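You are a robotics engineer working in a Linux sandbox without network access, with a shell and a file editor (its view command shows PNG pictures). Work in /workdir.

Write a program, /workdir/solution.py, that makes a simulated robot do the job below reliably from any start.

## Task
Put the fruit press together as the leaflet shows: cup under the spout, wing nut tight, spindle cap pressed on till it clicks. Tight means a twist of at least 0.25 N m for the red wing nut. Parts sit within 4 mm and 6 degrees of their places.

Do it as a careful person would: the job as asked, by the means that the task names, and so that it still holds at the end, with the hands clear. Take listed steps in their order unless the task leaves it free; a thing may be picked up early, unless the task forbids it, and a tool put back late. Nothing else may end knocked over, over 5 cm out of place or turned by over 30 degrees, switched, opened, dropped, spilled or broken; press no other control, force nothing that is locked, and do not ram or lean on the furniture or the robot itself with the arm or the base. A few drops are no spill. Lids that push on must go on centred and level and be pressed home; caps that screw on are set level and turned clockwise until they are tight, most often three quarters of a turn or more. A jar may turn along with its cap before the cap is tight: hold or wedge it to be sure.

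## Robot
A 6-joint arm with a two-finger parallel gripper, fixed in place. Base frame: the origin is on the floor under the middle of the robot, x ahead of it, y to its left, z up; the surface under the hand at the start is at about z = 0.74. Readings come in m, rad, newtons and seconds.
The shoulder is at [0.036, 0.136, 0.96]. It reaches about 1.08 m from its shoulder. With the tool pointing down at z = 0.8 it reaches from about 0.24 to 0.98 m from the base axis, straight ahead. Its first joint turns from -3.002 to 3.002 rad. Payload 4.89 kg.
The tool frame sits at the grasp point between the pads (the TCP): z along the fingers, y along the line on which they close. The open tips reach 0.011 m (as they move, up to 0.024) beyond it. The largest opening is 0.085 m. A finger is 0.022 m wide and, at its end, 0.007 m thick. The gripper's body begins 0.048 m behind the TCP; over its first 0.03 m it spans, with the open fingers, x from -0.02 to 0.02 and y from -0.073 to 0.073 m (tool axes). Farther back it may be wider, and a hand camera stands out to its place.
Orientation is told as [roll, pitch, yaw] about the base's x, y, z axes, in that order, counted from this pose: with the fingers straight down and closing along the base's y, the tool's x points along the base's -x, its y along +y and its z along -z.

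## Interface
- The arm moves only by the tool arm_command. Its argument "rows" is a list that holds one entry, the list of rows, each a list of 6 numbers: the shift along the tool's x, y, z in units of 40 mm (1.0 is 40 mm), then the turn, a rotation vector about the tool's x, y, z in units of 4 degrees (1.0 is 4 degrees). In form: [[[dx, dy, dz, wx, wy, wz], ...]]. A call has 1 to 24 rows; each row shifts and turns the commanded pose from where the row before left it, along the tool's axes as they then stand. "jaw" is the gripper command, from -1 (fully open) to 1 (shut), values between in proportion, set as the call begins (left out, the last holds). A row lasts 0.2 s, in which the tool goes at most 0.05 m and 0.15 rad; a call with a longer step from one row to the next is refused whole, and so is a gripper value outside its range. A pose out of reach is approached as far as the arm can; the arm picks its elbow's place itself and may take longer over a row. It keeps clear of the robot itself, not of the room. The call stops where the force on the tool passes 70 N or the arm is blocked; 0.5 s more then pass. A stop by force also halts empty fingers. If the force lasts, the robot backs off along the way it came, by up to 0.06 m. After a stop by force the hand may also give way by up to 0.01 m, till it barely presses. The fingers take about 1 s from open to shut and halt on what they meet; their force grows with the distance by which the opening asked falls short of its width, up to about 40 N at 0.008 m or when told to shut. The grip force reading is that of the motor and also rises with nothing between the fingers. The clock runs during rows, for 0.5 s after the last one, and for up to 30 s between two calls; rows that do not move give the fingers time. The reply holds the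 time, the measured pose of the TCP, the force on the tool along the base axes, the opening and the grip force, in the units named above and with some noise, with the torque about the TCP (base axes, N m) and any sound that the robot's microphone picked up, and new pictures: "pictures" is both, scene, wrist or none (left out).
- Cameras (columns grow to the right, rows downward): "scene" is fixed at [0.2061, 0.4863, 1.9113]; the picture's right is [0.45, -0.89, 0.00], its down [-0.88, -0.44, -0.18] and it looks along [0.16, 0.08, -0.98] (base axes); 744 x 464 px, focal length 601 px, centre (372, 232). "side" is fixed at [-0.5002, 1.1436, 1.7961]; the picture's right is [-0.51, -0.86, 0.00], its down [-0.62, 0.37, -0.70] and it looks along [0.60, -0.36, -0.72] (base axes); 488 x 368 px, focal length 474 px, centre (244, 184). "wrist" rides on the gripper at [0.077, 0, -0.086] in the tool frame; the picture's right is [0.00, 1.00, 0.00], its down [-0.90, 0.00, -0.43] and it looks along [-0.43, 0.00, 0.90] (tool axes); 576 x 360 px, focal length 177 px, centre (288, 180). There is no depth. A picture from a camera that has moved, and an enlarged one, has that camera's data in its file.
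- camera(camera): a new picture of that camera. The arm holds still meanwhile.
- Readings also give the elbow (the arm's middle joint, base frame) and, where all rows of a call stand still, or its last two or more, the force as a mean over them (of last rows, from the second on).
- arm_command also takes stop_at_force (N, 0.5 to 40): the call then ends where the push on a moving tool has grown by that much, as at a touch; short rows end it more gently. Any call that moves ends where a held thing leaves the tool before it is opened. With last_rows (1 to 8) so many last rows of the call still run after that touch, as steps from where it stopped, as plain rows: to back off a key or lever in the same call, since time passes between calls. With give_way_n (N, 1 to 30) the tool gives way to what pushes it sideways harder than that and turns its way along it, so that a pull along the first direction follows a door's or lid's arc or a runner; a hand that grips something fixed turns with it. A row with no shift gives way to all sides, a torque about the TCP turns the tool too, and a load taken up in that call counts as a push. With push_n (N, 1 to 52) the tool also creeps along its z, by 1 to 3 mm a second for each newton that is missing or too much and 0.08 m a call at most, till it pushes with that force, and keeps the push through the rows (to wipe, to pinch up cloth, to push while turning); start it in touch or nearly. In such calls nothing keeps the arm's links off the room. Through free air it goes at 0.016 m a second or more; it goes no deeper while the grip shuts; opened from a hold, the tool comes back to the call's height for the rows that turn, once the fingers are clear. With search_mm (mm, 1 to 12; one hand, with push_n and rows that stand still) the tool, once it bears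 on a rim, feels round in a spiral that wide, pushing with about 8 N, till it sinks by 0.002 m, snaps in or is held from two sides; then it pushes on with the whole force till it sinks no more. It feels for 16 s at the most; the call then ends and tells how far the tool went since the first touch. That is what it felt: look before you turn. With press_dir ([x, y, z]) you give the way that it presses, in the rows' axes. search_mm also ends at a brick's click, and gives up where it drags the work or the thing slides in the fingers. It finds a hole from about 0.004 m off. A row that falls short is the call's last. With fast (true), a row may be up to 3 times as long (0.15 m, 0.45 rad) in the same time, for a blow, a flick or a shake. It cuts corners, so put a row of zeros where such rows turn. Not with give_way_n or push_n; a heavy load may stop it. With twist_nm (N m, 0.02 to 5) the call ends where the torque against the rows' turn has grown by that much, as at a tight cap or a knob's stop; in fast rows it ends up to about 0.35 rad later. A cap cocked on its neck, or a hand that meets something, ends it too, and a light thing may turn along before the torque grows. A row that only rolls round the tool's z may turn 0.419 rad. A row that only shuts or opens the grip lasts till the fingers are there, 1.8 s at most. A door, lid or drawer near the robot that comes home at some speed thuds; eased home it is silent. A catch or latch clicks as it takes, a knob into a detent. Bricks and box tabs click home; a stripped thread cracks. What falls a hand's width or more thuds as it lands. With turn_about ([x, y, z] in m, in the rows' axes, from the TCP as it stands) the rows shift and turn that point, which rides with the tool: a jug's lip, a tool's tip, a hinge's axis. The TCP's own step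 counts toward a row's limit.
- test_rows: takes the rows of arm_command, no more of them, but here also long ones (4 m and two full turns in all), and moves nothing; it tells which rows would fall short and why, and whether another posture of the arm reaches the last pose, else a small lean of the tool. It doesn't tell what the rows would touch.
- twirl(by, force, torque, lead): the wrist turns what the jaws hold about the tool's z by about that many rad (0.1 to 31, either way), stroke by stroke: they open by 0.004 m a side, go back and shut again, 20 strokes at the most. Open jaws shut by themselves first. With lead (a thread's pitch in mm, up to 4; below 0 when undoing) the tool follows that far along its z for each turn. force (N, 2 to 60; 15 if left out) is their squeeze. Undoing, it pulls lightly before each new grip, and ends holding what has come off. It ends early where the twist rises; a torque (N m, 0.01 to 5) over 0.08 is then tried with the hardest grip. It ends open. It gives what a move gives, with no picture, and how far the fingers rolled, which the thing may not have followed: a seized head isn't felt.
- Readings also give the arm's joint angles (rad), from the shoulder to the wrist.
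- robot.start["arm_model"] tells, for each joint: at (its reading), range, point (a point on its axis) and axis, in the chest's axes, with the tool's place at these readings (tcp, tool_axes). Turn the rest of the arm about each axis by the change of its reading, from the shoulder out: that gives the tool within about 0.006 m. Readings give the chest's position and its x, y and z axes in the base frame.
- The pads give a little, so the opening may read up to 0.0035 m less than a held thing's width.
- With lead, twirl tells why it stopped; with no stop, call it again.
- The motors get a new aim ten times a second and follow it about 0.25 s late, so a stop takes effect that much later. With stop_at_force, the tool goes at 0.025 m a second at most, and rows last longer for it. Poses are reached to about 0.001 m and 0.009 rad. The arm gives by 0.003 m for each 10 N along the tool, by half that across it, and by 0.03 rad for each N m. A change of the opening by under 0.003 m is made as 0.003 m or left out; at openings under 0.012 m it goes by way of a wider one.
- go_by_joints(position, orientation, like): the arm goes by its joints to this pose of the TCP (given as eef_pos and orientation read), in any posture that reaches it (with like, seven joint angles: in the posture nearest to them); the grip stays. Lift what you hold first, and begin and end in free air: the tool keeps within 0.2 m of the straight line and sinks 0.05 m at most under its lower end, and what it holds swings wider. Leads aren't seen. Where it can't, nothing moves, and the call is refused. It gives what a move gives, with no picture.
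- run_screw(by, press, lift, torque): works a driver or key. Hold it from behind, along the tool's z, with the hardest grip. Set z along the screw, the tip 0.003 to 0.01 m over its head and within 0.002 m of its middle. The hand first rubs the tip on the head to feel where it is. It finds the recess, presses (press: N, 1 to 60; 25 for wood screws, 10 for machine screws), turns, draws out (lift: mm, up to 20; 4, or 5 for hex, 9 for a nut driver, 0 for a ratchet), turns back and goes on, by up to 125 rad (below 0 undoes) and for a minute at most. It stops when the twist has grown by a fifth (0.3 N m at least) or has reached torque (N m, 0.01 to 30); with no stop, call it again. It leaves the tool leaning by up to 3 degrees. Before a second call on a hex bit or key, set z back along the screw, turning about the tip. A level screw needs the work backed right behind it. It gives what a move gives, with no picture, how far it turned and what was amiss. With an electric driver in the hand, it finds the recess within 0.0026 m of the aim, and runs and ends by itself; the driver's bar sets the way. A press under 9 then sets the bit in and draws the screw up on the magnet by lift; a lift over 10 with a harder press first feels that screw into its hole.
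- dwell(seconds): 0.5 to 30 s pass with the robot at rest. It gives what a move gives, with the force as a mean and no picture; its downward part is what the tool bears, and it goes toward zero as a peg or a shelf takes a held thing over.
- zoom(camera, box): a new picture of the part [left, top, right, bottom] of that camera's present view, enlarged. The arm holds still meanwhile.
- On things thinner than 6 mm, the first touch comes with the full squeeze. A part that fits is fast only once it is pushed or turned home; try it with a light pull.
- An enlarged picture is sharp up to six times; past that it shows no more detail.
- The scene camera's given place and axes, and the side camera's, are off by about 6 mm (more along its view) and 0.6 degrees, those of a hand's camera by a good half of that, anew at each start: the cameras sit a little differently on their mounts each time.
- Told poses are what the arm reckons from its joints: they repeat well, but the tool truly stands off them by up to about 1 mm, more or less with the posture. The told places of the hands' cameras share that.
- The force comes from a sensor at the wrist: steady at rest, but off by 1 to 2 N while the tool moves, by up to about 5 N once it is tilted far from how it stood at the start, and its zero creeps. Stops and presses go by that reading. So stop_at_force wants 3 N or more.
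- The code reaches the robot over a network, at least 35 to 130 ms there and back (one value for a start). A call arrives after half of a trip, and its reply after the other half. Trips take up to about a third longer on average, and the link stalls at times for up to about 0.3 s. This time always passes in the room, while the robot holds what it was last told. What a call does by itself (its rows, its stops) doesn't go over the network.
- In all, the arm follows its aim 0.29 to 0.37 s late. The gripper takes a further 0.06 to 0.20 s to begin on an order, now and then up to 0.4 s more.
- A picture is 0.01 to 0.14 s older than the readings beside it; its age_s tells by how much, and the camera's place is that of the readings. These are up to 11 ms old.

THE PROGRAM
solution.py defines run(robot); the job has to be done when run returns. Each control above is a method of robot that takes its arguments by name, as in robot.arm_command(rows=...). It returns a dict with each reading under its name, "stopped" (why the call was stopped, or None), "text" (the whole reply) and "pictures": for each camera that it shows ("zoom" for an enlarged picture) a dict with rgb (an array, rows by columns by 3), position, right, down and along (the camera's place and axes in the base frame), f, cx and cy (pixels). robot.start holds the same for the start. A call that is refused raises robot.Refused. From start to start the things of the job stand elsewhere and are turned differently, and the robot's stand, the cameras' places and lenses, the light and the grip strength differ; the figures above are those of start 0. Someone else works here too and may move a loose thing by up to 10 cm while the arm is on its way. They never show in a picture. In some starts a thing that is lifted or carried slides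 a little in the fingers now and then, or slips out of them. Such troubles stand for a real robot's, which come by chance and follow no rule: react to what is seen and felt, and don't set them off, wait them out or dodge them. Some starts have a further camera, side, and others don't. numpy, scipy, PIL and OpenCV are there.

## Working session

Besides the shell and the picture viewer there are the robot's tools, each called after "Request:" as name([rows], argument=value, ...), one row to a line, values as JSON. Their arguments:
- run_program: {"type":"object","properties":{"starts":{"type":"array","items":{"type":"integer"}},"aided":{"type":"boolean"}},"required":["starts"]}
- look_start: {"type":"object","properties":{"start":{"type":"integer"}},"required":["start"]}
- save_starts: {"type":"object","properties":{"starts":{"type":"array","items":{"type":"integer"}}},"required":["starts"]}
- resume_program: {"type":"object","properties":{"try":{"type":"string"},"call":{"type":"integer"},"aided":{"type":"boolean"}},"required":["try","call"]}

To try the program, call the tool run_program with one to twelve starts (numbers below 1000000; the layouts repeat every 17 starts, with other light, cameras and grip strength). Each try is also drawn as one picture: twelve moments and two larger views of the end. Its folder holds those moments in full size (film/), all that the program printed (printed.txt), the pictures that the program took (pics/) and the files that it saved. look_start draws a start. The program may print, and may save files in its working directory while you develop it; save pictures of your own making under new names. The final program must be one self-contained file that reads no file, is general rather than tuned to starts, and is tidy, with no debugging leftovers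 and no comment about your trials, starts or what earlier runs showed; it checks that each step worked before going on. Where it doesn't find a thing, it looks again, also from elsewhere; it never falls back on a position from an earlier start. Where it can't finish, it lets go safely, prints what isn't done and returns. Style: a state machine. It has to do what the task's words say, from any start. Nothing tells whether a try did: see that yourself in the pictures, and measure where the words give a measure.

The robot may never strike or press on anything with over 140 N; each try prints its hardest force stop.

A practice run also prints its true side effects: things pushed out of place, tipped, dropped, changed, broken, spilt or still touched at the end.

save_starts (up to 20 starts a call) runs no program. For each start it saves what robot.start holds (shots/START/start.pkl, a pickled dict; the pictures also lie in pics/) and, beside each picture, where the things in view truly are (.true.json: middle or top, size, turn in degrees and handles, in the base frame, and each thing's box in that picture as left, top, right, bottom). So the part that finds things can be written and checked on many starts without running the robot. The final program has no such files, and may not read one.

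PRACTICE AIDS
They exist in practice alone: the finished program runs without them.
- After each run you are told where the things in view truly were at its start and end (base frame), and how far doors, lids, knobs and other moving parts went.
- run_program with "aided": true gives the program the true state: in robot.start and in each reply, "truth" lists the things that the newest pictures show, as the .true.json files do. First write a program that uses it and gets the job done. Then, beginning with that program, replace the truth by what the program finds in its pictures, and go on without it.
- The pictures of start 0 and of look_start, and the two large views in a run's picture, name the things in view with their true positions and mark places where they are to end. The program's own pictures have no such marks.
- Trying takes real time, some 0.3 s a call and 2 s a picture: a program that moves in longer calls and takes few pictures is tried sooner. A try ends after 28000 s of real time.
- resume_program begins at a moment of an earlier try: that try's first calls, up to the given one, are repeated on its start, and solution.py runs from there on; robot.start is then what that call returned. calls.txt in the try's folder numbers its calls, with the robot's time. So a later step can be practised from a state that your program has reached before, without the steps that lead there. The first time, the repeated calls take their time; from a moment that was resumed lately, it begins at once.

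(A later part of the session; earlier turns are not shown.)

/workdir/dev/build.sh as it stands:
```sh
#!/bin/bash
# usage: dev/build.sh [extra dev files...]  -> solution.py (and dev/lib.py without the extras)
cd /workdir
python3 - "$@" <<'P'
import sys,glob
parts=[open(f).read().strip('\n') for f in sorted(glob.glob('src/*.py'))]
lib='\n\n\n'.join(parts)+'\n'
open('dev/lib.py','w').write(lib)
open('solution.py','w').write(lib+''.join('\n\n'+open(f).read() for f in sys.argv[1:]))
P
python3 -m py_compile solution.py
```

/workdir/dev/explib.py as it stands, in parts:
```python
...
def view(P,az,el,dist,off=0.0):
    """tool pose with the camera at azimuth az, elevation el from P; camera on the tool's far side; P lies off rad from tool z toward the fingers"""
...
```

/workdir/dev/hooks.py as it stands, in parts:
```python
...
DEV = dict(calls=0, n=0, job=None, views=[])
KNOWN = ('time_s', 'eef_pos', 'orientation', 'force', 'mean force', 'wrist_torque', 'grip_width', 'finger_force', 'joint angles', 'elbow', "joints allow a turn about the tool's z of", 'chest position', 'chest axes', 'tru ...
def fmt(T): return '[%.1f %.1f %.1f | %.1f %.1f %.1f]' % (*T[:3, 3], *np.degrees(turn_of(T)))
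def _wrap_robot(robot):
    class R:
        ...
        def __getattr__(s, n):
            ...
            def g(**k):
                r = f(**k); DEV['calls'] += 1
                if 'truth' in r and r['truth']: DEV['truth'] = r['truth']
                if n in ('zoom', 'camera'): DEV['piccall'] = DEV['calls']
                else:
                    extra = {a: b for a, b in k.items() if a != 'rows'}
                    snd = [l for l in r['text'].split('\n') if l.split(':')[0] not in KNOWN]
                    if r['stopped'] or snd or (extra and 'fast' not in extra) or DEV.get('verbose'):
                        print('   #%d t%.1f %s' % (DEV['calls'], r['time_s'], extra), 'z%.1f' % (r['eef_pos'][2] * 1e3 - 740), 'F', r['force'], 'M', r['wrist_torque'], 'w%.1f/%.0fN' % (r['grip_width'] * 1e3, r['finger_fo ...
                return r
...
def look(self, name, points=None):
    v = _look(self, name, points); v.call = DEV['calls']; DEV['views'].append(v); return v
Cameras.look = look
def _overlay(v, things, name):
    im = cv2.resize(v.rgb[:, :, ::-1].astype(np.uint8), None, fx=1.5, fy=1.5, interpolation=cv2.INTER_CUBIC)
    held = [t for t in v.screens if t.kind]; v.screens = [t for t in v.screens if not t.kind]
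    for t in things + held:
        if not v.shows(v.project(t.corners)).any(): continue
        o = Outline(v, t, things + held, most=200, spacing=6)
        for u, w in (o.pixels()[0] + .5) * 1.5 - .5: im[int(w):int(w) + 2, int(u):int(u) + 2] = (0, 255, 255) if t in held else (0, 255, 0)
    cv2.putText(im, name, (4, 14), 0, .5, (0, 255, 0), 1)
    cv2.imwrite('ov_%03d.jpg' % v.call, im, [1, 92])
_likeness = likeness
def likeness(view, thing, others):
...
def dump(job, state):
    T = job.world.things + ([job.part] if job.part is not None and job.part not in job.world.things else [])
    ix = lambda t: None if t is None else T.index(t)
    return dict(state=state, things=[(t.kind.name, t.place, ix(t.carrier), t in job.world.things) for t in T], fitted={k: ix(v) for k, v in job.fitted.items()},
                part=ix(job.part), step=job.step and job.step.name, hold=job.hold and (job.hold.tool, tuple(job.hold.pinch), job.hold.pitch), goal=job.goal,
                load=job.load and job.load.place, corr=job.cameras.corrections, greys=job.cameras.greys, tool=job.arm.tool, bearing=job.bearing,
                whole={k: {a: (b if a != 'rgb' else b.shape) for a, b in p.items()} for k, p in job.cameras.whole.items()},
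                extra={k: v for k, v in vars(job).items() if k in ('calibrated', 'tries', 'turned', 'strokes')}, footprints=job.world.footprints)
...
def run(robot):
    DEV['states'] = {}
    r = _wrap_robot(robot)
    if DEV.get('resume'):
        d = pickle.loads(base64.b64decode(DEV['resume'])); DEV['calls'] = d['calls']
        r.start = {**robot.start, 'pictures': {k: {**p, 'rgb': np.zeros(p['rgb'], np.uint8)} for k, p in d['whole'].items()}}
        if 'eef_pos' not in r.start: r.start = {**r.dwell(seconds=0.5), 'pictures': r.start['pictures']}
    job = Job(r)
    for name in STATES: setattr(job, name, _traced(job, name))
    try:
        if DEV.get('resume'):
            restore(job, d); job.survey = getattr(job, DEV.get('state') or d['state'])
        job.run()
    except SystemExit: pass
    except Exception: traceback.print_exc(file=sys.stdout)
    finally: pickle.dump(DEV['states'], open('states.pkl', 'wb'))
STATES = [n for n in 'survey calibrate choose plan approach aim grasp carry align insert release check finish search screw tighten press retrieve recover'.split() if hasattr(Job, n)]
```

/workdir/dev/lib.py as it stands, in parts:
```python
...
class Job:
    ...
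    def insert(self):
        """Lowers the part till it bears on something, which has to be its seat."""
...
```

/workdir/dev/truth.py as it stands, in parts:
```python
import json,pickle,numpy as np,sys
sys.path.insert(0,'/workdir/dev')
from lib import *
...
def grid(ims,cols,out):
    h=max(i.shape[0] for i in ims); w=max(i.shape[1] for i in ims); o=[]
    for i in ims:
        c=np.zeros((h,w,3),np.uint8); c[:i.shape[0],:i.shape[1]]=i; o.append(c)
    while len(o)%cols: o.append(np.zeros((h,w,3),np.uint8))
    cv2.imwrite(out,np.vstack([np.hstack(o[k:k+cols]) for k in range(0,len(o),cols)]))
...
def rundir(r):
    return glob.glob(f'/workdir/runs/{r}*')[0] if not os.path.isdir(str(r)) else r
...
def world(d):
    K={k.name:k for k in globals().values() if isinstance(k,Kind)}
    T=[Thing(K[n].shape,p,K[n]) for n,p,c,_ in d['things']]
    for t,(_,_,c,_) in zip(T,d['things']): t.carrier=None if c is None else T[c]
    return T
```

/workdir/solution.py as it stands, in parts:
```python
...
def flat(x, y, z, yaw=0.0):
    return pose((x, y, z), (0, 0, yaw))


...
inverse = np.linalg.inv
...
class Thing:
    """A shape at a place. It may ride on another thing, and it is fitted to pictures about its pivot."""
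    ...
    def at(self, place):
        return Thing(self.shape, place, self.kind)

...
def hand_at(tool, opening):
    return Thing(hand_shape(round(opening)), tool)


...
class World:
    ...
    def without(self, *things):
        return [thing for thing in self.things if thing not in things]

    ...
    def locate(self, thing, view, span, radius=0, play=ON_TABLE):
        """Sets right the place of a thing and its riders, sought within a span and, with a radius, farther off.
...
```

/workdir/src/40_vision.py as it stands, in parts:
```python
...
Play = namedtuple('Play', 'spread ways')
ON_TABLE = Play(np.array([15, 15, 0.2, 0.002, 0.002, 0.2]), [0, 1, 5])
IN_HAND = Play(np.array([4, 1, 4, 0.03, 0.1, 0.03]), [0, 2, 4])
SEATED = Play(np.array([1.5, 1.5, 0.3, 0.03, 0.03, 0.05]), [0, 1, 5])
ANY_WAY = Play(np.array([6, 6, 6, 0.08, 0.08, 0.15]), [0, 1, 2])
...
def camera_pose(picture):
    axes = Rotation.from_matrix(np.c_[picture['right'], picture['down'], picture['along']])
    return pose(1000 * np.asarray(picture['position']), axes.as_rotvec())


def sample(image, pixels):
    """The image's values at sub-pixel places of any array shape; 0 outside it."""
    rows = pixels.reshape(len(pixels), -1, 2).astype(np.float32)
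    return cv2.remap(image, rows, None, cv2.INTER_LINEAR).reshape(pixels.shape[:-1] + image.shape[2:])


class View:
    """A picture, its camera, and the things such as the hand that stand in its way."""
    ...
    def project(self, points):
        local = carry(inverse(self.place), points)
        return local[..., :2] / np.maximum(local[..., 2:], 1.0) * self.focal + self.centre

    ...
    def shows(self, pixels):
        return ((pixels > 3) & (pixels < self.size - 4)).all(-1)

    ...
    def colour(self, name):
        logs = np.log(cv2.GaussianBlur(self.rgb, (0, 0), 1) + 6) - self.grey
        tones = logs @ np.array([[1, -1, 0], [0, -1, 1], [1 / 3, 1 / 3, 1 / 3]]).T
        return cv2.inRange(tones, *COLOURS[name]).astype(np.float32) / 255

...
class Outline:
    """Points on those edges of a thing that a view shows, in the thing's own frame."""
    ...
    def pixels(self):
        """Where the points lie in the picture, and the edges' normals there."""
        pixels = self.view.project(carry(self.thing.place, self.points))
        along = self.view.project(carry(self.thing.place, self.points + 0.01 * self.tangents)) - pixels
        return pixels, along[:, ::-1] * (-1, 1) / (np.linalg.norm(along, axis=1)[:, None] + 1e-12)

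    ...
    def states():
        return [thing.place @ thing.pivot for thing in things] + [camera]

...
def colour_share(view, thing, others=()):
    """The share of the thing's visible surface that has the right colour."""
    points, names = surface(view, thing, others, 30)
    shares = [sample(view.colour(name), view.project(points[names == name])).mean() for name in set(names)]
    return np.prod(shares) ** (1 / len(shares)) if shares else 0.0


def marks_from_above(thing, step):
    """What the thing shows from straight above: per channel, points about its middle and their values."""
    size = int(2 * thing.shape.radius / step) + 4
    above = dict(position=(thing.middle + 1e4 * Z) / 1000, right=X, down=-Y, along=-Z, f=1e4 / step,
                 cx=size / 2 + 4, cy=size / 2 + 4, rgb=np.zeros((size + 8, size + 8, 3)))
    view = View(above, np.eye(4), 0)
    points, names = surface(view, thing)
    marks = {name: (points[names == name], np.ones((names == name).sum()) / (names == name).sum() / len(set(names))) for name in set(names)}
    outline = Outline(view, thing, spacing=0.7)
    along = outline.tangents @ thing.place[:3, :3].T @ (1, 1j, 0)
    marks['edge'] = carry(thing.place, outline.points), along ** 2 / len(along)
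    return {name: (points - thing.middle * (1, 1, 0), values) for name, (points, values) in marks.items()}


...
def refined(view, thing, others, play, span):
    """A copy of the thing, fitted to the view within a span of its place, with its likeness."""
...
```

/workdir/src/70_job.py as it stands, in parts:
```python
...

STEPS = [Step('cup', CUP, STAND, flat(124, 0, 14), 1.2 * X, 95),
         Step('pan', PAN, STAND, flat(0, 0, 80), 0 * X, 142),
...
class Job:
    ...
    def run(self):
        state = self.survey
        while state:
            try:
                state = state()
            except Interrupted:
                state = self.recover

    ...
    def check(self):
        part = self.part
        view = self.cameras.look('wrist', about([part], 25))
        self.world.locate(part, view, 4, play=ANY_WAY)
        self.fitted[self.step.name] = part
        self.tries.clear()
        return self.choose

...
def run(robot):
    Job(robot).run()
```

```bash
cd /workdir && head -30 runs/010_start13/printed.txt; cat > dev/ov.py <<'E'
import sys,glob,cv2,numpy as np
sys.path.insert(0,'/workdir/dev')
r=glob.glob(f'/workdir/runs/{sys.argv[1]}*')[0]; a,b=int(sys.argv[2]),int(sys.argv[3]); cols=int(sys.argv[4]) if len(sys.argv)>4 else 3
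sc=float(sys.argv[5]) if len(sys.argv)>5 else 0.75
fs=[f for f in sorted(glob.glob(r+'/ov_*.jpg')) if a<=int(f[-7:-4])<=b]
ims=[]
for f in fs:
    im=cv2.imread(f); k=sc*864/im.shape[1]; im=cv2.resize(im,None,fx=k,fy=k,interpolation=cv2.INTER_AREA); cv2.putText(im,f[-7:-4],(im.shape[1]-40,14),0,.5,(0,255,255),1); ims.append(im)
h=max(i.shape[0] for i in ims); w=max(i.shape[1] for i in ims); o=[]
for i in ims:
    c=np.zeros((h,w,3),np.uint8); c[:i.shape[0],:i.shape[1]]=i; o.append(c)
while len(o)%cols: o.append(np.zeros((h,w,3),np.uint8))
cv2.imwrite('/workdir/pics/m1.png',np.vstack([np.hstack(o[k:k+cols]) for k in range(0,len(o),cols)]))
E
python3 dev/ov.py 010 20 80
```

```text
 SURVEY #0-5 cpu32.2 stand:0.64,0.25,0.24,0.22 rack:0.60,0.29,0.10,0.00 leaflet:0.52,0.15,0.09,0.05 pan:0.55,0.45,0.42,0.42 cage:0.51,0.38,0.36,0.34 cup:0.46,0.45,0.19,0.00 plate:0.79,0.75,0.21,0.18 wing nut:0.81,0.80,0.32,0.30 board:0.64,0.58,0.32,0.29 block:0.83,0.81,0.77,0.44 cap:0.55,0.53,0.52,0.42
stand 417 643 47; rack 732 434 -46; leaflet 625 783 59; pan 237 953 -36; cage 161 659 -24; cup 400 392 -0; plate 544 368 0; wing nut 314 467 -34; board 666 257 -53; board 857 539 61; block 749 162 61; block 492 282 -30; cap 617 591 -0 Tstand(-4.7 11.8 -0.0 1 t0)
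   #6 t36.4 {'jaw': -1.0} z329.4 F [-0.4, 0.1, -0.1] M [-0.03, -0.06, -0.01] w85.2/0N 
 CALIBRATE #5-15 cpu6.0 stand:0.62,0.60,0.59,0.58 cam[1.1 2.7 2.8 | -0.1 0.2 0.2] stand[421.9 632.1 740.2 | -0.0 -0.1 45.9] Tstand(0.1 1.4 0.2 -0 t0)
cup PLAN #15-15 cpu0.1 pitch 0 tip [ 0.  0. 30.] roll 0.0/2.3
   #16 t63.1 {'jaw': -0.7811764705882354} z269.6 F [-0.9, -0.6, -0.3] M [0.07, -0.12, 0.01] w76.4/0N 
cup APPROACH #15-18 cpu0.5 cup:0.79,0.79,0.10,0.07 plate:0.56 wing nut:0.61 block:0.73 dcup[-1.1 -0.1 -0.1 | -0.0 0.0 -0.0] dplate[-0.1 -2.3 -0.0 | 0.0 0.0 -0.0] dwing nut[-0.5 0.2 0.0 | 0.0 0.0 -0.8] dblock[0.2 -2.6 -0.0 | 0.0 0.0 0.1] Tstand(0.1 1.4 0.2 -0 t0) Tcup(0.4 0.0 0.2 -0 t0)
cup AIM #18-20 cpu0.2 cup:0.06 Tstand(0.1 1.4 0.2 -0 t0)
   #21 t70.7 {'jaw': -0.7811764705882354} z96.9 F [-0.8, 0.1, 0.5] M [-0.04, -0.12, 0.0] w76.4/0N 
cup APPROACH #20-23 cpu0.7 cup:0.56,0.15,0.10,0.06 plate:0.55 wing nut:0.65 block:0.70 dcup[55.8 24.8 -0.0 | 0.0 -0.0 -0.0] dplate[0.1 -0.4 -0.0 | 0.0 0.0 0.0] dwing nut[0.2 0.1 0.0 | 0.0 0.0 -0.0] dblock[0.0 0.1 -0.0 | 0.0 0.0 -0.3] Tstand(0.1 1.4 0.2 -0 t0) Tcup(2.2 0.8 0.1 -0 t0)
cup PLAN #23-23 cpu0.1 pitch 0 tip [ 0.  0. 30.] roll 0.0/0.0
   #24 t74.6 {'jaw': -0.7811764705882354} z250.1 F [-0.3, 0.3, 0.0] M [-0.05, -0.04, -0.02] w76.4/0N 
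cup APPROACH #23-26 cpu0.5 cup:0.81,0.79,0.09,0.06 plate:0.58 wing nut:0.65 block:0.54 dcup[-1.1 0.2 -0.1 | -0.0 0.0 0.0] dplate[-0.7 0.2 -0.1 | 0.0 0.0 0.0] dwing nut[-0.6 0.3 0.0 | 0.0 0.0 0.1] dblock[-0.4 0.4 -0.0 | -0.0 0.0 -0.2] Tstand(0.1 1.4 0.2 -0 t0) Tcup(1.1 1.0 0.0 -0 t0)
cup AIM #26-28 cpu0.2 cup:0.91 dcup[0.0 0.1 0.3 | 0.0 -0.1 -0.0] Tstand(0.1 1.4 0.2 -0 t0) Tcup(1.1 1.1 0.3 -0 t0)
   #30 t82.5 {'stop_at_force': 6} z50.9 F [-0.4, 0.1, 0.8] M [-0.01, -0.07, 0.0] w76.4/0N 
   #31 t84.7 {'jaw': -0.1929411764705883} z51.1 F [-0.6, 0.1, 0.3] M [-0.01, -0.08, 0.0] w55.6/18N 
cup GRASP #28-32 cpu0.0
cup CARRY #32-35 cpu0.3 stand:0.59 dstand[-0.5 0.0 -0.0 | -0.0 0.0 0.0] Tstand(-0.3 1.0 0.2 -0 t0) Tcup(-0.3 1.7 1.3 0 t1)
cup ALIGN #35-37 cpu0.3 cup:0.82,0.81 stand:0.34 dstand[0.0 0.4 0.0 | -0.0 -0.0 0.0] slide[0.7 0.2 0.3 | 0.4 -0.3 -0.0] Tstand(-0.5 1.3 0.2 -0 t0) Tcup(0.4 1.0 0.4 0 t1)
   #38 t99.3 {'stop_at_force': 5} z68.2 F [0.4, 0.1, 0.5] M [-0.02, 0.05, 0.0] w55.6/18N 
   #39 t100.8 {'stop_at_force': 4} z67.0 F [0.1, 0.2, 1.4] M [0.01, -0.01, 0.0] w55.6/18N stopped in row 4: the force on the tool changed by as much as was asked; the commanded pose now lies on the row's line, as far along as the tool got STOP stopped in row 4: the force on the tool changed by as much as was asked; the commanded pose now lies on the row's line, as far along as the tool got
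   short 2.1
cup INSERT #37-39 cpu0.0
   #40 t102.2 {'jaw': -0.7811764705882354} z67.0 F [-0.1, 0.1, 1.7] M [-0.02, -0.02, 0.0] w75.6/0N 
cup RELEASE #39-41 cpu0.0
cup CHECK #41-42 cpu0.2 cup:0.93 dcup[-1.3 -0.3 2.1 | -0.1 0.4 -0.0] Tstand(-0.5 1.3 0.2 -0 t0) Tcup(-0.8 0.4 0.5 0 t0)
pan PLAN #42-42 cpu0.1 pitch 0 tip [ 53.67 -53.67   6.5 ] roll 1.0/0.1
   #43 t106.5 {'jaw': 0.4727272727272727} z111.9 F [0.1, 0.8, -0.5] M [-0.11, 0.02, -0.01] w22.3/0N 
pan APPROACH #42-45 cpu1.1 pan:0.51,0.51,0.41,0.40 dpan[2.2 -0.3 0.1 | 0.0 0.0 -1.2] Tstand(-0.5 1.3 0.2 -0 t0) Tpan(-0.1 0.1 0.3 -1 t0)
pan AIM #45-47 cpu0.2 pan:0.38 dpan[-0.4 -0.2 0.3 | 0.1 0.1 -0.1] Tstand(-0.5 1.3 0.2 -0 t0) Tpan(-0.5 0.2 0.7 -1 t0)
```

View /workdir/pics/m1.png

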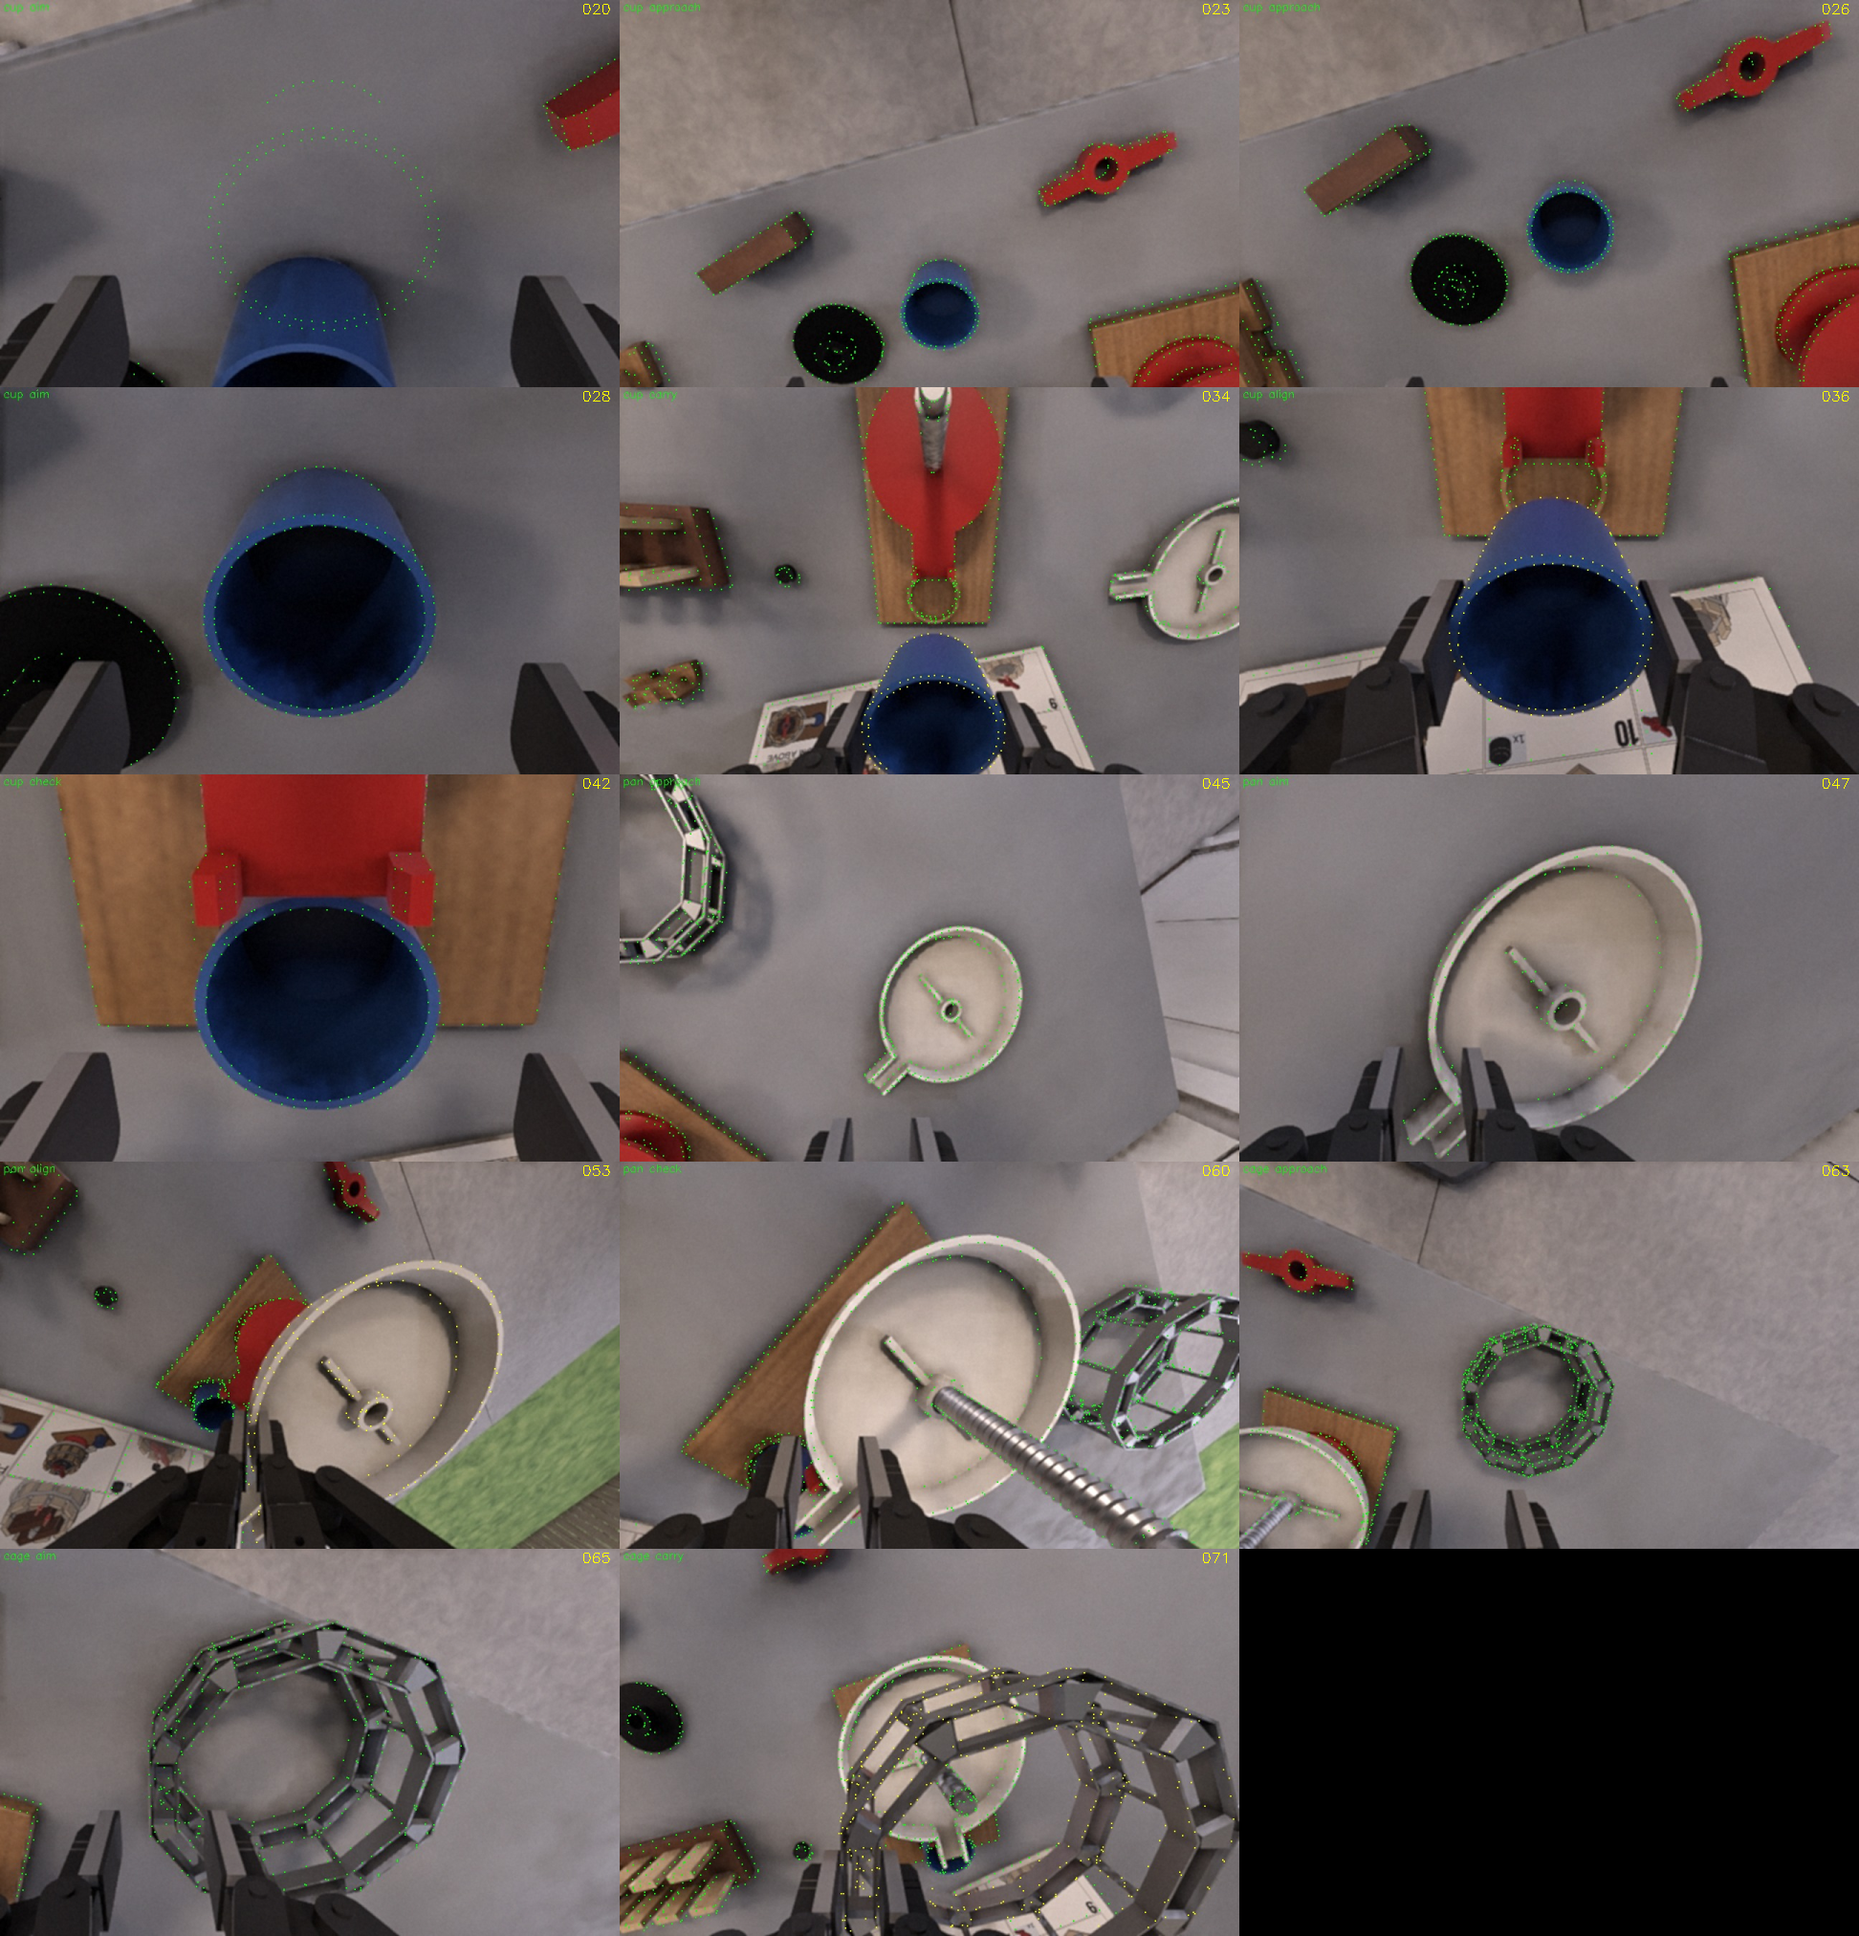

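```bash
cd /workdir && python3 - <<'E'
p='src/40_vision.py'; s=open(p).read()
a=s.index("    shares = [sample(view.colour"); b=s.index("def marks_from_above")
s=s[:a]+'''    right = [sample(view.colour(name), view.project(points[names == name])).sum() for name in set(names)]
    return sum(right) / max(len(points), 1)


'''+s[b:]
s=s.replace("ON_TABLE = Play(np.array([15, 15, 0.2, 0.002, 0.002, 0.2])","ON_TABLE = Play(np.array([15, 15, 0.01, 1e-4, 1e-4, 0.2])")
s=s.replace("SEATED = Play(np.array([1.5, 1.5, 0.3, 0.03, 0.03, 0.05])","SEATED = Play(np.array([1.5, 1.5, 0.01, 0.01, 0.01, 0.05])")
open(p,'w').write(s)
p='src/70_job.py'; s=open(p).read()
s=s.replace("flat(124, 0, 14), 1.2 * X, 95","flat(124, 0, 16), 1.2 * X, 93")
s=s.replace("""        self.world.locate(part, view, 4, play=ANY_WAY)
""","""        mark, seen = refined(view, part.at(part.place), self.world.without(part), ANY_WAY, 4)
        print('   check %.2f' % mark, fmt(inverse(part.place) @ seen.place))
        self.world.locate(part, view, 3, play=SEATED)
""")
open(p,'w').write(s)

p='dev/hooks.py'; s=open(p).read()
a=s.index("def _overlay"); b=s.index("_likeness = likeness")
s=s[:a]+'''def _overlay(v, things, name):
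    DEV['shots'][v.call] = dict(name=name, n=v.n, place=v.place, grey=v.grey, tool=v.tool, opening=v.opening, things=[(t.kind.name, t.place) for t in things], held=[(t.kind.name, t.place) for t in v.screens if t.kind])
'''+s[b:]
s=s.replace("v.call = DEV['calls']; DEV['views']","v.call = DEV['calls']; v.n = DEV['n']; DEV['n'] += 1; v.tool, v.opening = self.arm.tool, self.arm.opening; DEV['views']")
s=s.replace("    DEV['states'] = {}\n","    DEV['states'] = {}; DEV['shots'] = {}\n")
s=s.replace("finally: pickle.dump(DEV['states'], open('states.pkl', 'wb'))","finally: pickle.dump(DEV['states'], open('states.pkl', 'wb')); pickle.dump(DEV['shots'], open('views.pkl', 'wb'))")
s=s.replace("""                    if r['stopped'] or snd or (extra and 'fast' not in extra) or DEV.get('verbose'):
                        print('   #%d t%.1f %s' % (DEV['calls'], r['time_s'], extra), 'z%.1f' % (r['eef_pos'][2] * 1e3 - 740), 'F', r['force'], 'M', r['wrist_torque'], 'w%.1f/%.0fN' % (r['grip_width'] * 1e3, r['finger_force']), *snd, 'STOP ' + str(r['stopped']) if r['stopped'] else '')""",
"""                    snd = [l.replace('the force on the tool changed by as much as was asked', 'touch').replace("; the commanded pose now lies on the row's line, as far along as the tool got", '') for l in snd]
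                    if r['stopped'] or snd or (extra and 'fast' not in extra) or DEV.get('verbose'):
                        print('   #%d t%.1f' % (DEV['calls'], r['time_s']), *('%s=%.2f' % x for x in extra.items() if x[0] != 'fast'), 'z%.1f' % (r['eef_pos'][2] * 1e3 - 740), 'F', r['force'], 'M', r['wrist_torque'], 'w%.1f/%.0fN' % (r['grip_width'] * 1e3, r['finger_force']), *snd, 'STOP' if r['stopped'] else '')""")
# log to a file, keep stdout short
s=s.replace("def fmt(T)","""_log = []
_print = print
def print(*a, **k):
    line = ' '.join(str(x) for x in a); _log.append(line)
    if not line.startswith(' ') and not line.split(' #')[0].split(' ')[-1].isupper(): _print(line)
def fmt(T)""",1)
s=s.replace("    except Exception: traceback.print_exc(file=sys.stdout)","    except Exception: print('!' + traceback.format_exc()[-700:])")
s=s.replace("    finally: pickle.dump(DEV['states']","    finally: open('log.txt', 'w').write('\\n'.join(_log) + '\\n'); _print('fitted', len(job.fitted)); pickle.dump(DEV['states']")
open(p,'w').write(s)
E
cat >> dev/truth.py <<'E'
KINDS={k.name:k for k in list(globals().values()) if isinstance(k,Kind)}
def shot(r,call):
    """view (as the program had it), things, held"""
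    d=pickle.load(open(rundir(r)+'/views.pkl','rb'))[call]
    fs=[f for f in sorted(glob.glob(rundir(r)+'/pics/*.png'),key=lambda f:int(os.path.basename(f).split('_')[0])) if not os.path.basename(f).startswith('000')]
    n=max(x['n'] for x in pickle.load(open(rundir(r)+'/views.pkl','rb')).values())+1
    f=fs[len(fs)-n+d['n']]
    p=json.load(open(f[:-4]+'.json')); p['rgb']=cv2.imread(f)[:,:,::-1].copy()
    v=View(p,inverse(camera_pose(p))@d['place'],d['grey'],[hand_at(d['tool'],d['opening'])]); v.d=d; v.pic=p
    mk=lambda L:[Thing(KINDS[n].shape,T,KINDS[n]) for n,T in L]
    return v,mk(d['things']),mk(d['held'])
def drawn(v,things,held=(),scale=1.5,dots=True):
    im=cv2.resize(v.rgb[:,:,::-1].astype(np.uint8),None,fx=scale,fy=scale,interpolation=cv2.INTER_CUBIC); A=list(things)+list(held)
    for t in A if dots else ():
        if not v.shows(v.project(t.corners)).any(): continue
        o=Outline(v,t,A,most=200,spacing=6)
        for u,w in (o.pixels()[0]+.5)*scale-.5: im[int(w):int(w)+2,int(u):int(u)+2]=(0,255,255) if t in held else (0,255,0)
    return im
E
cat > dev/ov.py <<'E'
# usage: ov.py run first last|call,call,.. [cols] [scale] [nodots]
from truth import *
r=sys.argv[1]; C=sorted(pickle.load(open(rundir(r)+'/views.pkl','rb')))
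if '-' in sys.argv[2]: a,b=map(int,sys.argv[2].split('-')); C=[c for c in C if a<=c<=b]
else: C=[int(c) for c in sys.argv[2].split(',')]
cols=int(sys.argv[3]) if len(sys.argv)>3 else 3; sc=float(sys.argv[4]) if len(sys.argv)>4 else 1.0
ims=[]
for c in C:
    v,T,H=shot(r,c); im=drawn(v,T,H,1.5*max(1,sc),len(sys.argv)<=5); k=sc*576/im.shape[1]; im=cv2.resize(im,None,fx=k,fy=k,interpolation=cv2.INTER_AREA)
    cv2.putText(im,'%d %s'%(c,v.d['name']),(4,14),0,.5,(0,255,255),1); ims.append(im)
grid(ims,cols,'/workdir/pics/m1.png')
E
cat > dev/resume.py <<'E'
# usage: resume.py run call [state] [extra python]  -> builds solution.py that resumes there
import sys,glob,pickle,base64,subprocess
r=glob.glob(f'/workdir/runs/{sys.argv[1]}*')[0]; S=pickle.load(open(r+'/states.pkl','rb')); c=int(sys.argv[2])
d=dict(S[c],calls=c)
s="DEV['resume'] = %r\n"%base64.b64encode(pickle.dumps(d))
if len(sys.argv)>3 and sys.argv[3]: s+="DEV['state'] = %r\n"%sys.argv[3]
if len(sys.argv)>4: s+=sys.argv[4]+'\n'
open('/workdir/dev/_resume.py','w').write(s)
subprocess.run(['/workdir/dev/build.sh','dev/hooks.py','dev/_resume.py']+sys.argv[5:]); print(r,c,d['state'],d['step'])
E
dev/build.sh dev/hooks.py
```

```text
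(no output)
```

Request:
run_program(starts=[1,4,10,11], aided=true)

```text
start 1: the program ran to its end; ended at 515 s after 302 calls; force stops 0; side effects: press stave7 is still touched; picture: runs/011_start1/film.png
truly, at the start (base frame, m): press stand middle [0.364, 0.713, 0.845], turned 142.0 degrees; blue juice cup middle [0.391, 0.452, 0.766], turned -176.0 degrees; white juice pan middle [0.181, 0.973, 0.751], turned -166.0 degrees; hoop cage middle [-0.041, 0.833, 0.773], turned 71.0 degrees; stave middle [0.546, 0.634, 0.792], turned -54.0 degrees; stave middle [0.572, 0.597, 0.792], turned -54.0 degrees; stave middle [0.599, 0.561, 0.792], turned -54.0 degrees; stave middle [0.625, 0.524, 0.792], turned -54.0 degrees; stave middle [0.651, 0.487, 0.792], turned -54.0 degrees; stave middle [0.585, 0.662, 0.792], turned -54.0 degrees; stave middle [0.612, 0.625, 0.792], turned -54.0 degrees; stave middle [0.638, 0.589, 0.792], turned -54.0 degrees; stave middle [0.664, 0.552, 0.792], turned -54.0 degrees; stave middle [0.69, 0.515, 0.792], turned -54.0 degrees; half-round pressing board middle [0.486, 0.499, 0.761], turned -40.0 degrees; pressing block middle [0.477, 0.318, 0.759], turned -127.0 degrees
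truly, at the end (base frame, m): press stand middle [0.364, 0.713, 0.845], turned 142.0 degrees; blue juice cup middle [0.414, 0.777, 0.782], turned -154.0 degrees; white juice pan middle [0.349, 0.694, 0.831], turned 142.0 degrees; hoop cage middle [0.336, 0.678, 0.857], turned 32.0 degrees; stave middle [0.394, 0.654, 0.868], turned -112.0 degrees; stave middle [0.304, 0.731, 0.868], turned -148.0 degrees; stave middle [0.397, 0.693, 0.868], turned -76.0 degrees; stave middle [0.341, 0.74, 0.868], turned -4.0 degrees; stave middle [0.376, 0.725, 0.868], turned 140.0 degrees; stave middle [0.585, 0.662, 0.792], turned -54.0 degrees; stave middle [0.333, 0.616, 0.947], turned 178.0 degrees; stave middle [0.276, 0.663, 0.868], turned -76.0 degrees; stave middle [0.369, 0.625, 0.868], turned 32.0 degrees; stave middle [0.279, 0.702, 0.868], turned 68.0 degrees; half-round pressing board middle [0.486, 0.499, 0.761], turned -40.0 degrees; pressing block middle [0.477, 0.318, 0.759], turned -127.0 degrees
!Traceback (most recent call last):
  File "solution.py", line 1356, in run
    job.run()
    ~~~~~~~^^
  File "solution.py", line 1033, in run
    state = state()
  File "solution.py", line 1325, in g
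    try: return f(job)
                ~^^^^^
  File "solution.py", line 1181, in align
    self.count('lined the part up', 8)
    ~~~~~~~~~~^^^^^^^^^^^^^^^^^^^^^^^^
  File "solution.py", line 1040, in count
    raise GiveUp(f'{what} too often')
<run_path>.GiveUp: lined the part up too often

fitted 11

start 4: the program ran to its end; ended at 567 s after 316 calls; force stops 0; side effects: none; picture: runs/011_start4/film.png
truly, at the start (base frame, m): press stand middle [0.364, 0.528, 0.845], turned -43.0 degrees; blue juice cup middle [0.489, 0.326, 0.766], turned -140.0 degrees; white juice pan middle [0.257, 0.902, 0.751], turned 133.0 degrees; hoop cage middle [0.197, 0.665, 0.773], turned 26.0 degrees; stave middle [0.673, 0.527, 0.792], turned -51.0 degrees; stave middle [0.702, 0.492, 0.792], turned -51.0 degrees; stave middle [0.73, 0.457, 0.792], turned -51.0 degrees; stave middle [0.758, 0.422, 0.792], turned -51.0 degrees; stave middle [0.787, 0.387, 0.792], turned -51.0 degrees; stave middle [0.71, 0.557, 0.792], turned -51.0 degrees; stave middle [0.739, 0.522, 0.792], turned -51.0 degrees; stave middle [0.767, 0.487, 0.792], turned -51.0 degrees; stave middle [0.796, 0.453, 0.792], turned -51.0 degrees; stave middle [0.824, 0.418, 0.792], turned -51.0 degrees; half-round pressing board middle [0.598, 0.397, 0.761], turned -46.0 degrees; pressing block middle [0.692, 0.325, 0.759], turned -10.0 degrees
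truly, at the end (base frame, m): press stand middle [0.364, 0.528, 0.845], turned -43.0 degrees; blue juice cup middle [0.306, 0.465, 0.782], turned -124.0 degrees; white juice pan middle [0.38, 0.544, 0.831], turned -43.0 degrees; hoop cage middle [0.392, 0.557, 0.857], turned -13.0 degrees; stave middle [0.44, 0.597, 0.868], turned 131.0 degrees; stave middle [0.407, 0.617, 0.868], turned -13.0 degrees; stave middle [0.454, 0.562, 0.868], turned 95.0 degrees; stave middle [0.368, 0.614, 0.868], turned 23.0 degrees; stave middle [0.446, 0.525, 0.868], turned 59.0 degrees; stave middle [0.34, 0.589, 0.868], turned 59.0 degrees; stave middle [0.417, 0.499, 0.868], turned 23.0 degrees; stave middle [0.331, 0.551, 0.868], turned 95.0 degrees; stave middle [0.379, 0.496, 0.868], turned -13.0 degrees; stave middle [0.345, 0.516, 0.868], turned 130.0 degrees; half-round pressing board middle [0.372, 0.537, 0.845], turned 135.0 degrees; pressing block middle [0.692, 0.325, 0.759], turned -10.0 degrees
!Traceback (most recent call last):
  File "solution.py", line 1356, in run
    job.run()
    ~~~~~~~^^
  File "solution.py", line 1033, in run
    state = state()
  File "solution.py", line 1325, in g
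    try: return f(job)
                ~^^^^^
  File "solution.py", line 1137, in approach
    raise GiveUp('part not seen')
<run_path>.GiveUp: part not seen

fitted 14

start 10: the program ran to its end; ended at 141 s after 74 calls; force stops 0; side effects: none; picture: runs/011_start10/film.png
truly, at the start (base frame, m): press stand middle [0.415, 0.694, 0.845], turned 123.0 degrees; blue juice cup middle [0.352, 0.443, 0.766], turned 99.0 degrees; white juice pan middle [0.258, 0.949, 0.751], turned -141.0 degrees; hoop cage middle [0.092, 0.803, 0.773], turned -145.0 degrees; stave middle [0.555, 0.596, 0.792], turned -37.0 degrees; stave middle [0.591, 0.569, 0.792], turned -37.0 degrees; stave middle [0.627, 0.542, 0.792], turned -37.0 degrees; stave middle [0.663, 0.516, 0.792], turned -37.0 degrees; stave middle [0.699, 0.489, 0.792], turned -37.0 degrees; stave middle [0.583, 0.634, 0.792], turned -37.0 degrees; stave middle [0.62, 0.608, 0.792], turned -37.0 degrees; stave middle [0.656, 0.581, 0.792], turned -37.0 degrees; stave middle [0.692, 0.554, 0.792], turned -37.0 degrees; stave middle [0.728, 0.527, 0.792], turned -37.0 degrees; half-round pressing board middle [0.574, 0.469, 0.761], turned -51.0 degrees; pressing block middle [0.651, 0.276, 0.759], turned -174.0 degrees
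truly, at the end (base frame, m): press stand middle [0.415, 0.694, 0.845], turned 123.0 degrees; blue juice cup middle [0.485, 0.74, 0.782], turned 102.0 degrees; white juice pan middle [0.258, 0.949, 0.751], turned -141.0 degrees; hoop cage middle [0.092, 0.803, 0.773], turned -145.0 degrees; stave middle [0.555, 0.596, 0.792], turned -37.0 degrees; stave middle [0.591, 0.569, 0.792], turned -37.0 degrees; stave middle [0.627, 0.542, 0.792], turned -37.0 degrees; stave middle [0.663, 0.516, 0.792], turned -37.0 degrees; stave middle [0.699, 0.489, 0.792], turned -37.0 degrees; stave middle [0.583, 0.634, 0.792], turned -37.0 degrees; stave middle [0.62, 0.608, 0.792], turned -37.0 degrees; stave middle [0.656, 0.581, 0.792], turned -37.0 degrees; stave middle [0.692, 0.554, 0.792], turned -37.0 degrees; stave middle [0.728, 0.527, 0.792], turned -37.0 degrees; half-round pressing board middle [0.574, 0.469, 0.761], turned -51.0 degrees; pressing block middle [0.651, 0.276, 0.759], turned -174.0 degrees
!Traceback (most recent call last):
  File "solution.py", line 1356, in run
    job.run()
    ~~~~~~~^^
  File "solution.py", line 1033, in run
    state = state()
  File "solution.py", line 1325, in g
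    try: return f(job)
                ~^^^^^
  File "solution.py", line 1131, in approach
    self.count('went for the part', 8)
    ~~~~~~~~~~^^^^^^^^^^^^^^^^^^^^^^^^
  File "solution.py", line 1040, in count
    raise GiveUp(f'{what} too often')
<run_path>.GiveUp: went for the part too often

fitted 1

start 11: the program ran to its end; ended at 220 s after 107 calls; force stops 0; side effects: press stave5 is still touched; picture: runs/011_start11/film.png
truly, at the start (base frame, m): press stand middle [0.388, 0.61, 0.845], turned -63.0 degrees; blue juice cup middle [0.16, 0.571, 0.766], turned 111.0 degrees; white juice pan middle [0.191, 0.953, 0.751], turned 105.0 degrees; hoop cage middle [0.089, 0.719, 0.773], turned 126.0 degrees; stave middle [0.58, 0.557, 0.792], turned -56.0 degrees; stave middle [0.604, 0.519, 0.792], turned -56.0 degrees; stave middle [0.629, 0.482, 0.792], turned -56.0 degrees; stave middle [0.654, 0.444, 0.792], turned -56.0 degrees; stave middle [0.679, 0.407, 0.792], turned -56.0 degrees; stave middle [0.62, 0.584, 0.792], turned -56.0 degrees; stave middle [0.644, 0.546, 0.792], turned -56.0 degrees; stave middle [0.669, 0.509, 0.792], turned -56.0 degrees; stave middle [0.694, 0.471, 0.792], turned -56.0 degrees; stave middle [0.719, 0.434, 0.792], turned -56.0 degrees; half-round pressing board middle [0.506, 0.424, 0.761], turned 129.0 degrees; pressing block middle [0.633, 0.078, 0.759], turned -156.0 degrees
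truly, at the end (base frame, m): press stand middle [0.388, 0.61, 0.845], turned -63.0 degrees; blue juice cup middle [0.313, 0.572, 0.782], turned 77.0 degrees; white juice pan middle [0.409, 0.621, 0.831], turned -63.0 degrees; hoop cage middle [0.425, 0.629, 0.857], turned 81.0 degrees; stave middle [0.58, 0.557, 0.792], turned -56.0 degrees; stave middle [0.604, 0.519, 0.792], turned -56.0 degrees; stave middle [0.629, 0.482, 0.792], turned -56.0 degrees; stave middle [0.452, 0.684, 0.868], turned -28.0 degrees; stave middle [0.482, 0.657, 1.001], turned 117.0 degrees; stave middle [0.62, 0.584, 0.792], turned -56.0 degrees; stave middle [0.644, 0.546, 0.792], turned -56.0 degrees; stave middle [0.669, 0.509, 0.792], turned -56.0 degrees; stave middle [0.694, 0.471, 0.792], turned -56.0 degrees; stave middle [0.719, 0.434, 0.792], turned -56.0 degrees; half-round pressing board middle [0.506, 0.424, 0.761], turned 129.0 degrees; pressing block middle [0.633, 0.078, 0.759], turned -156.0 degrees
!Traceback (most recent call last):
  File "solution.py", line 1356, in run
    job.run()
    ~~~~~~~^^
  File "solution.py", line 1033, in run
    state = state()
  File "solution.py", line 1325, in g
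    try: return f(job)
                ~^^^^^
  File "solution.py", line 1174, in carry
    raise GiveUp('stand not seen')
<run_path>.GiveUp: stand not seen

fitted 4
```

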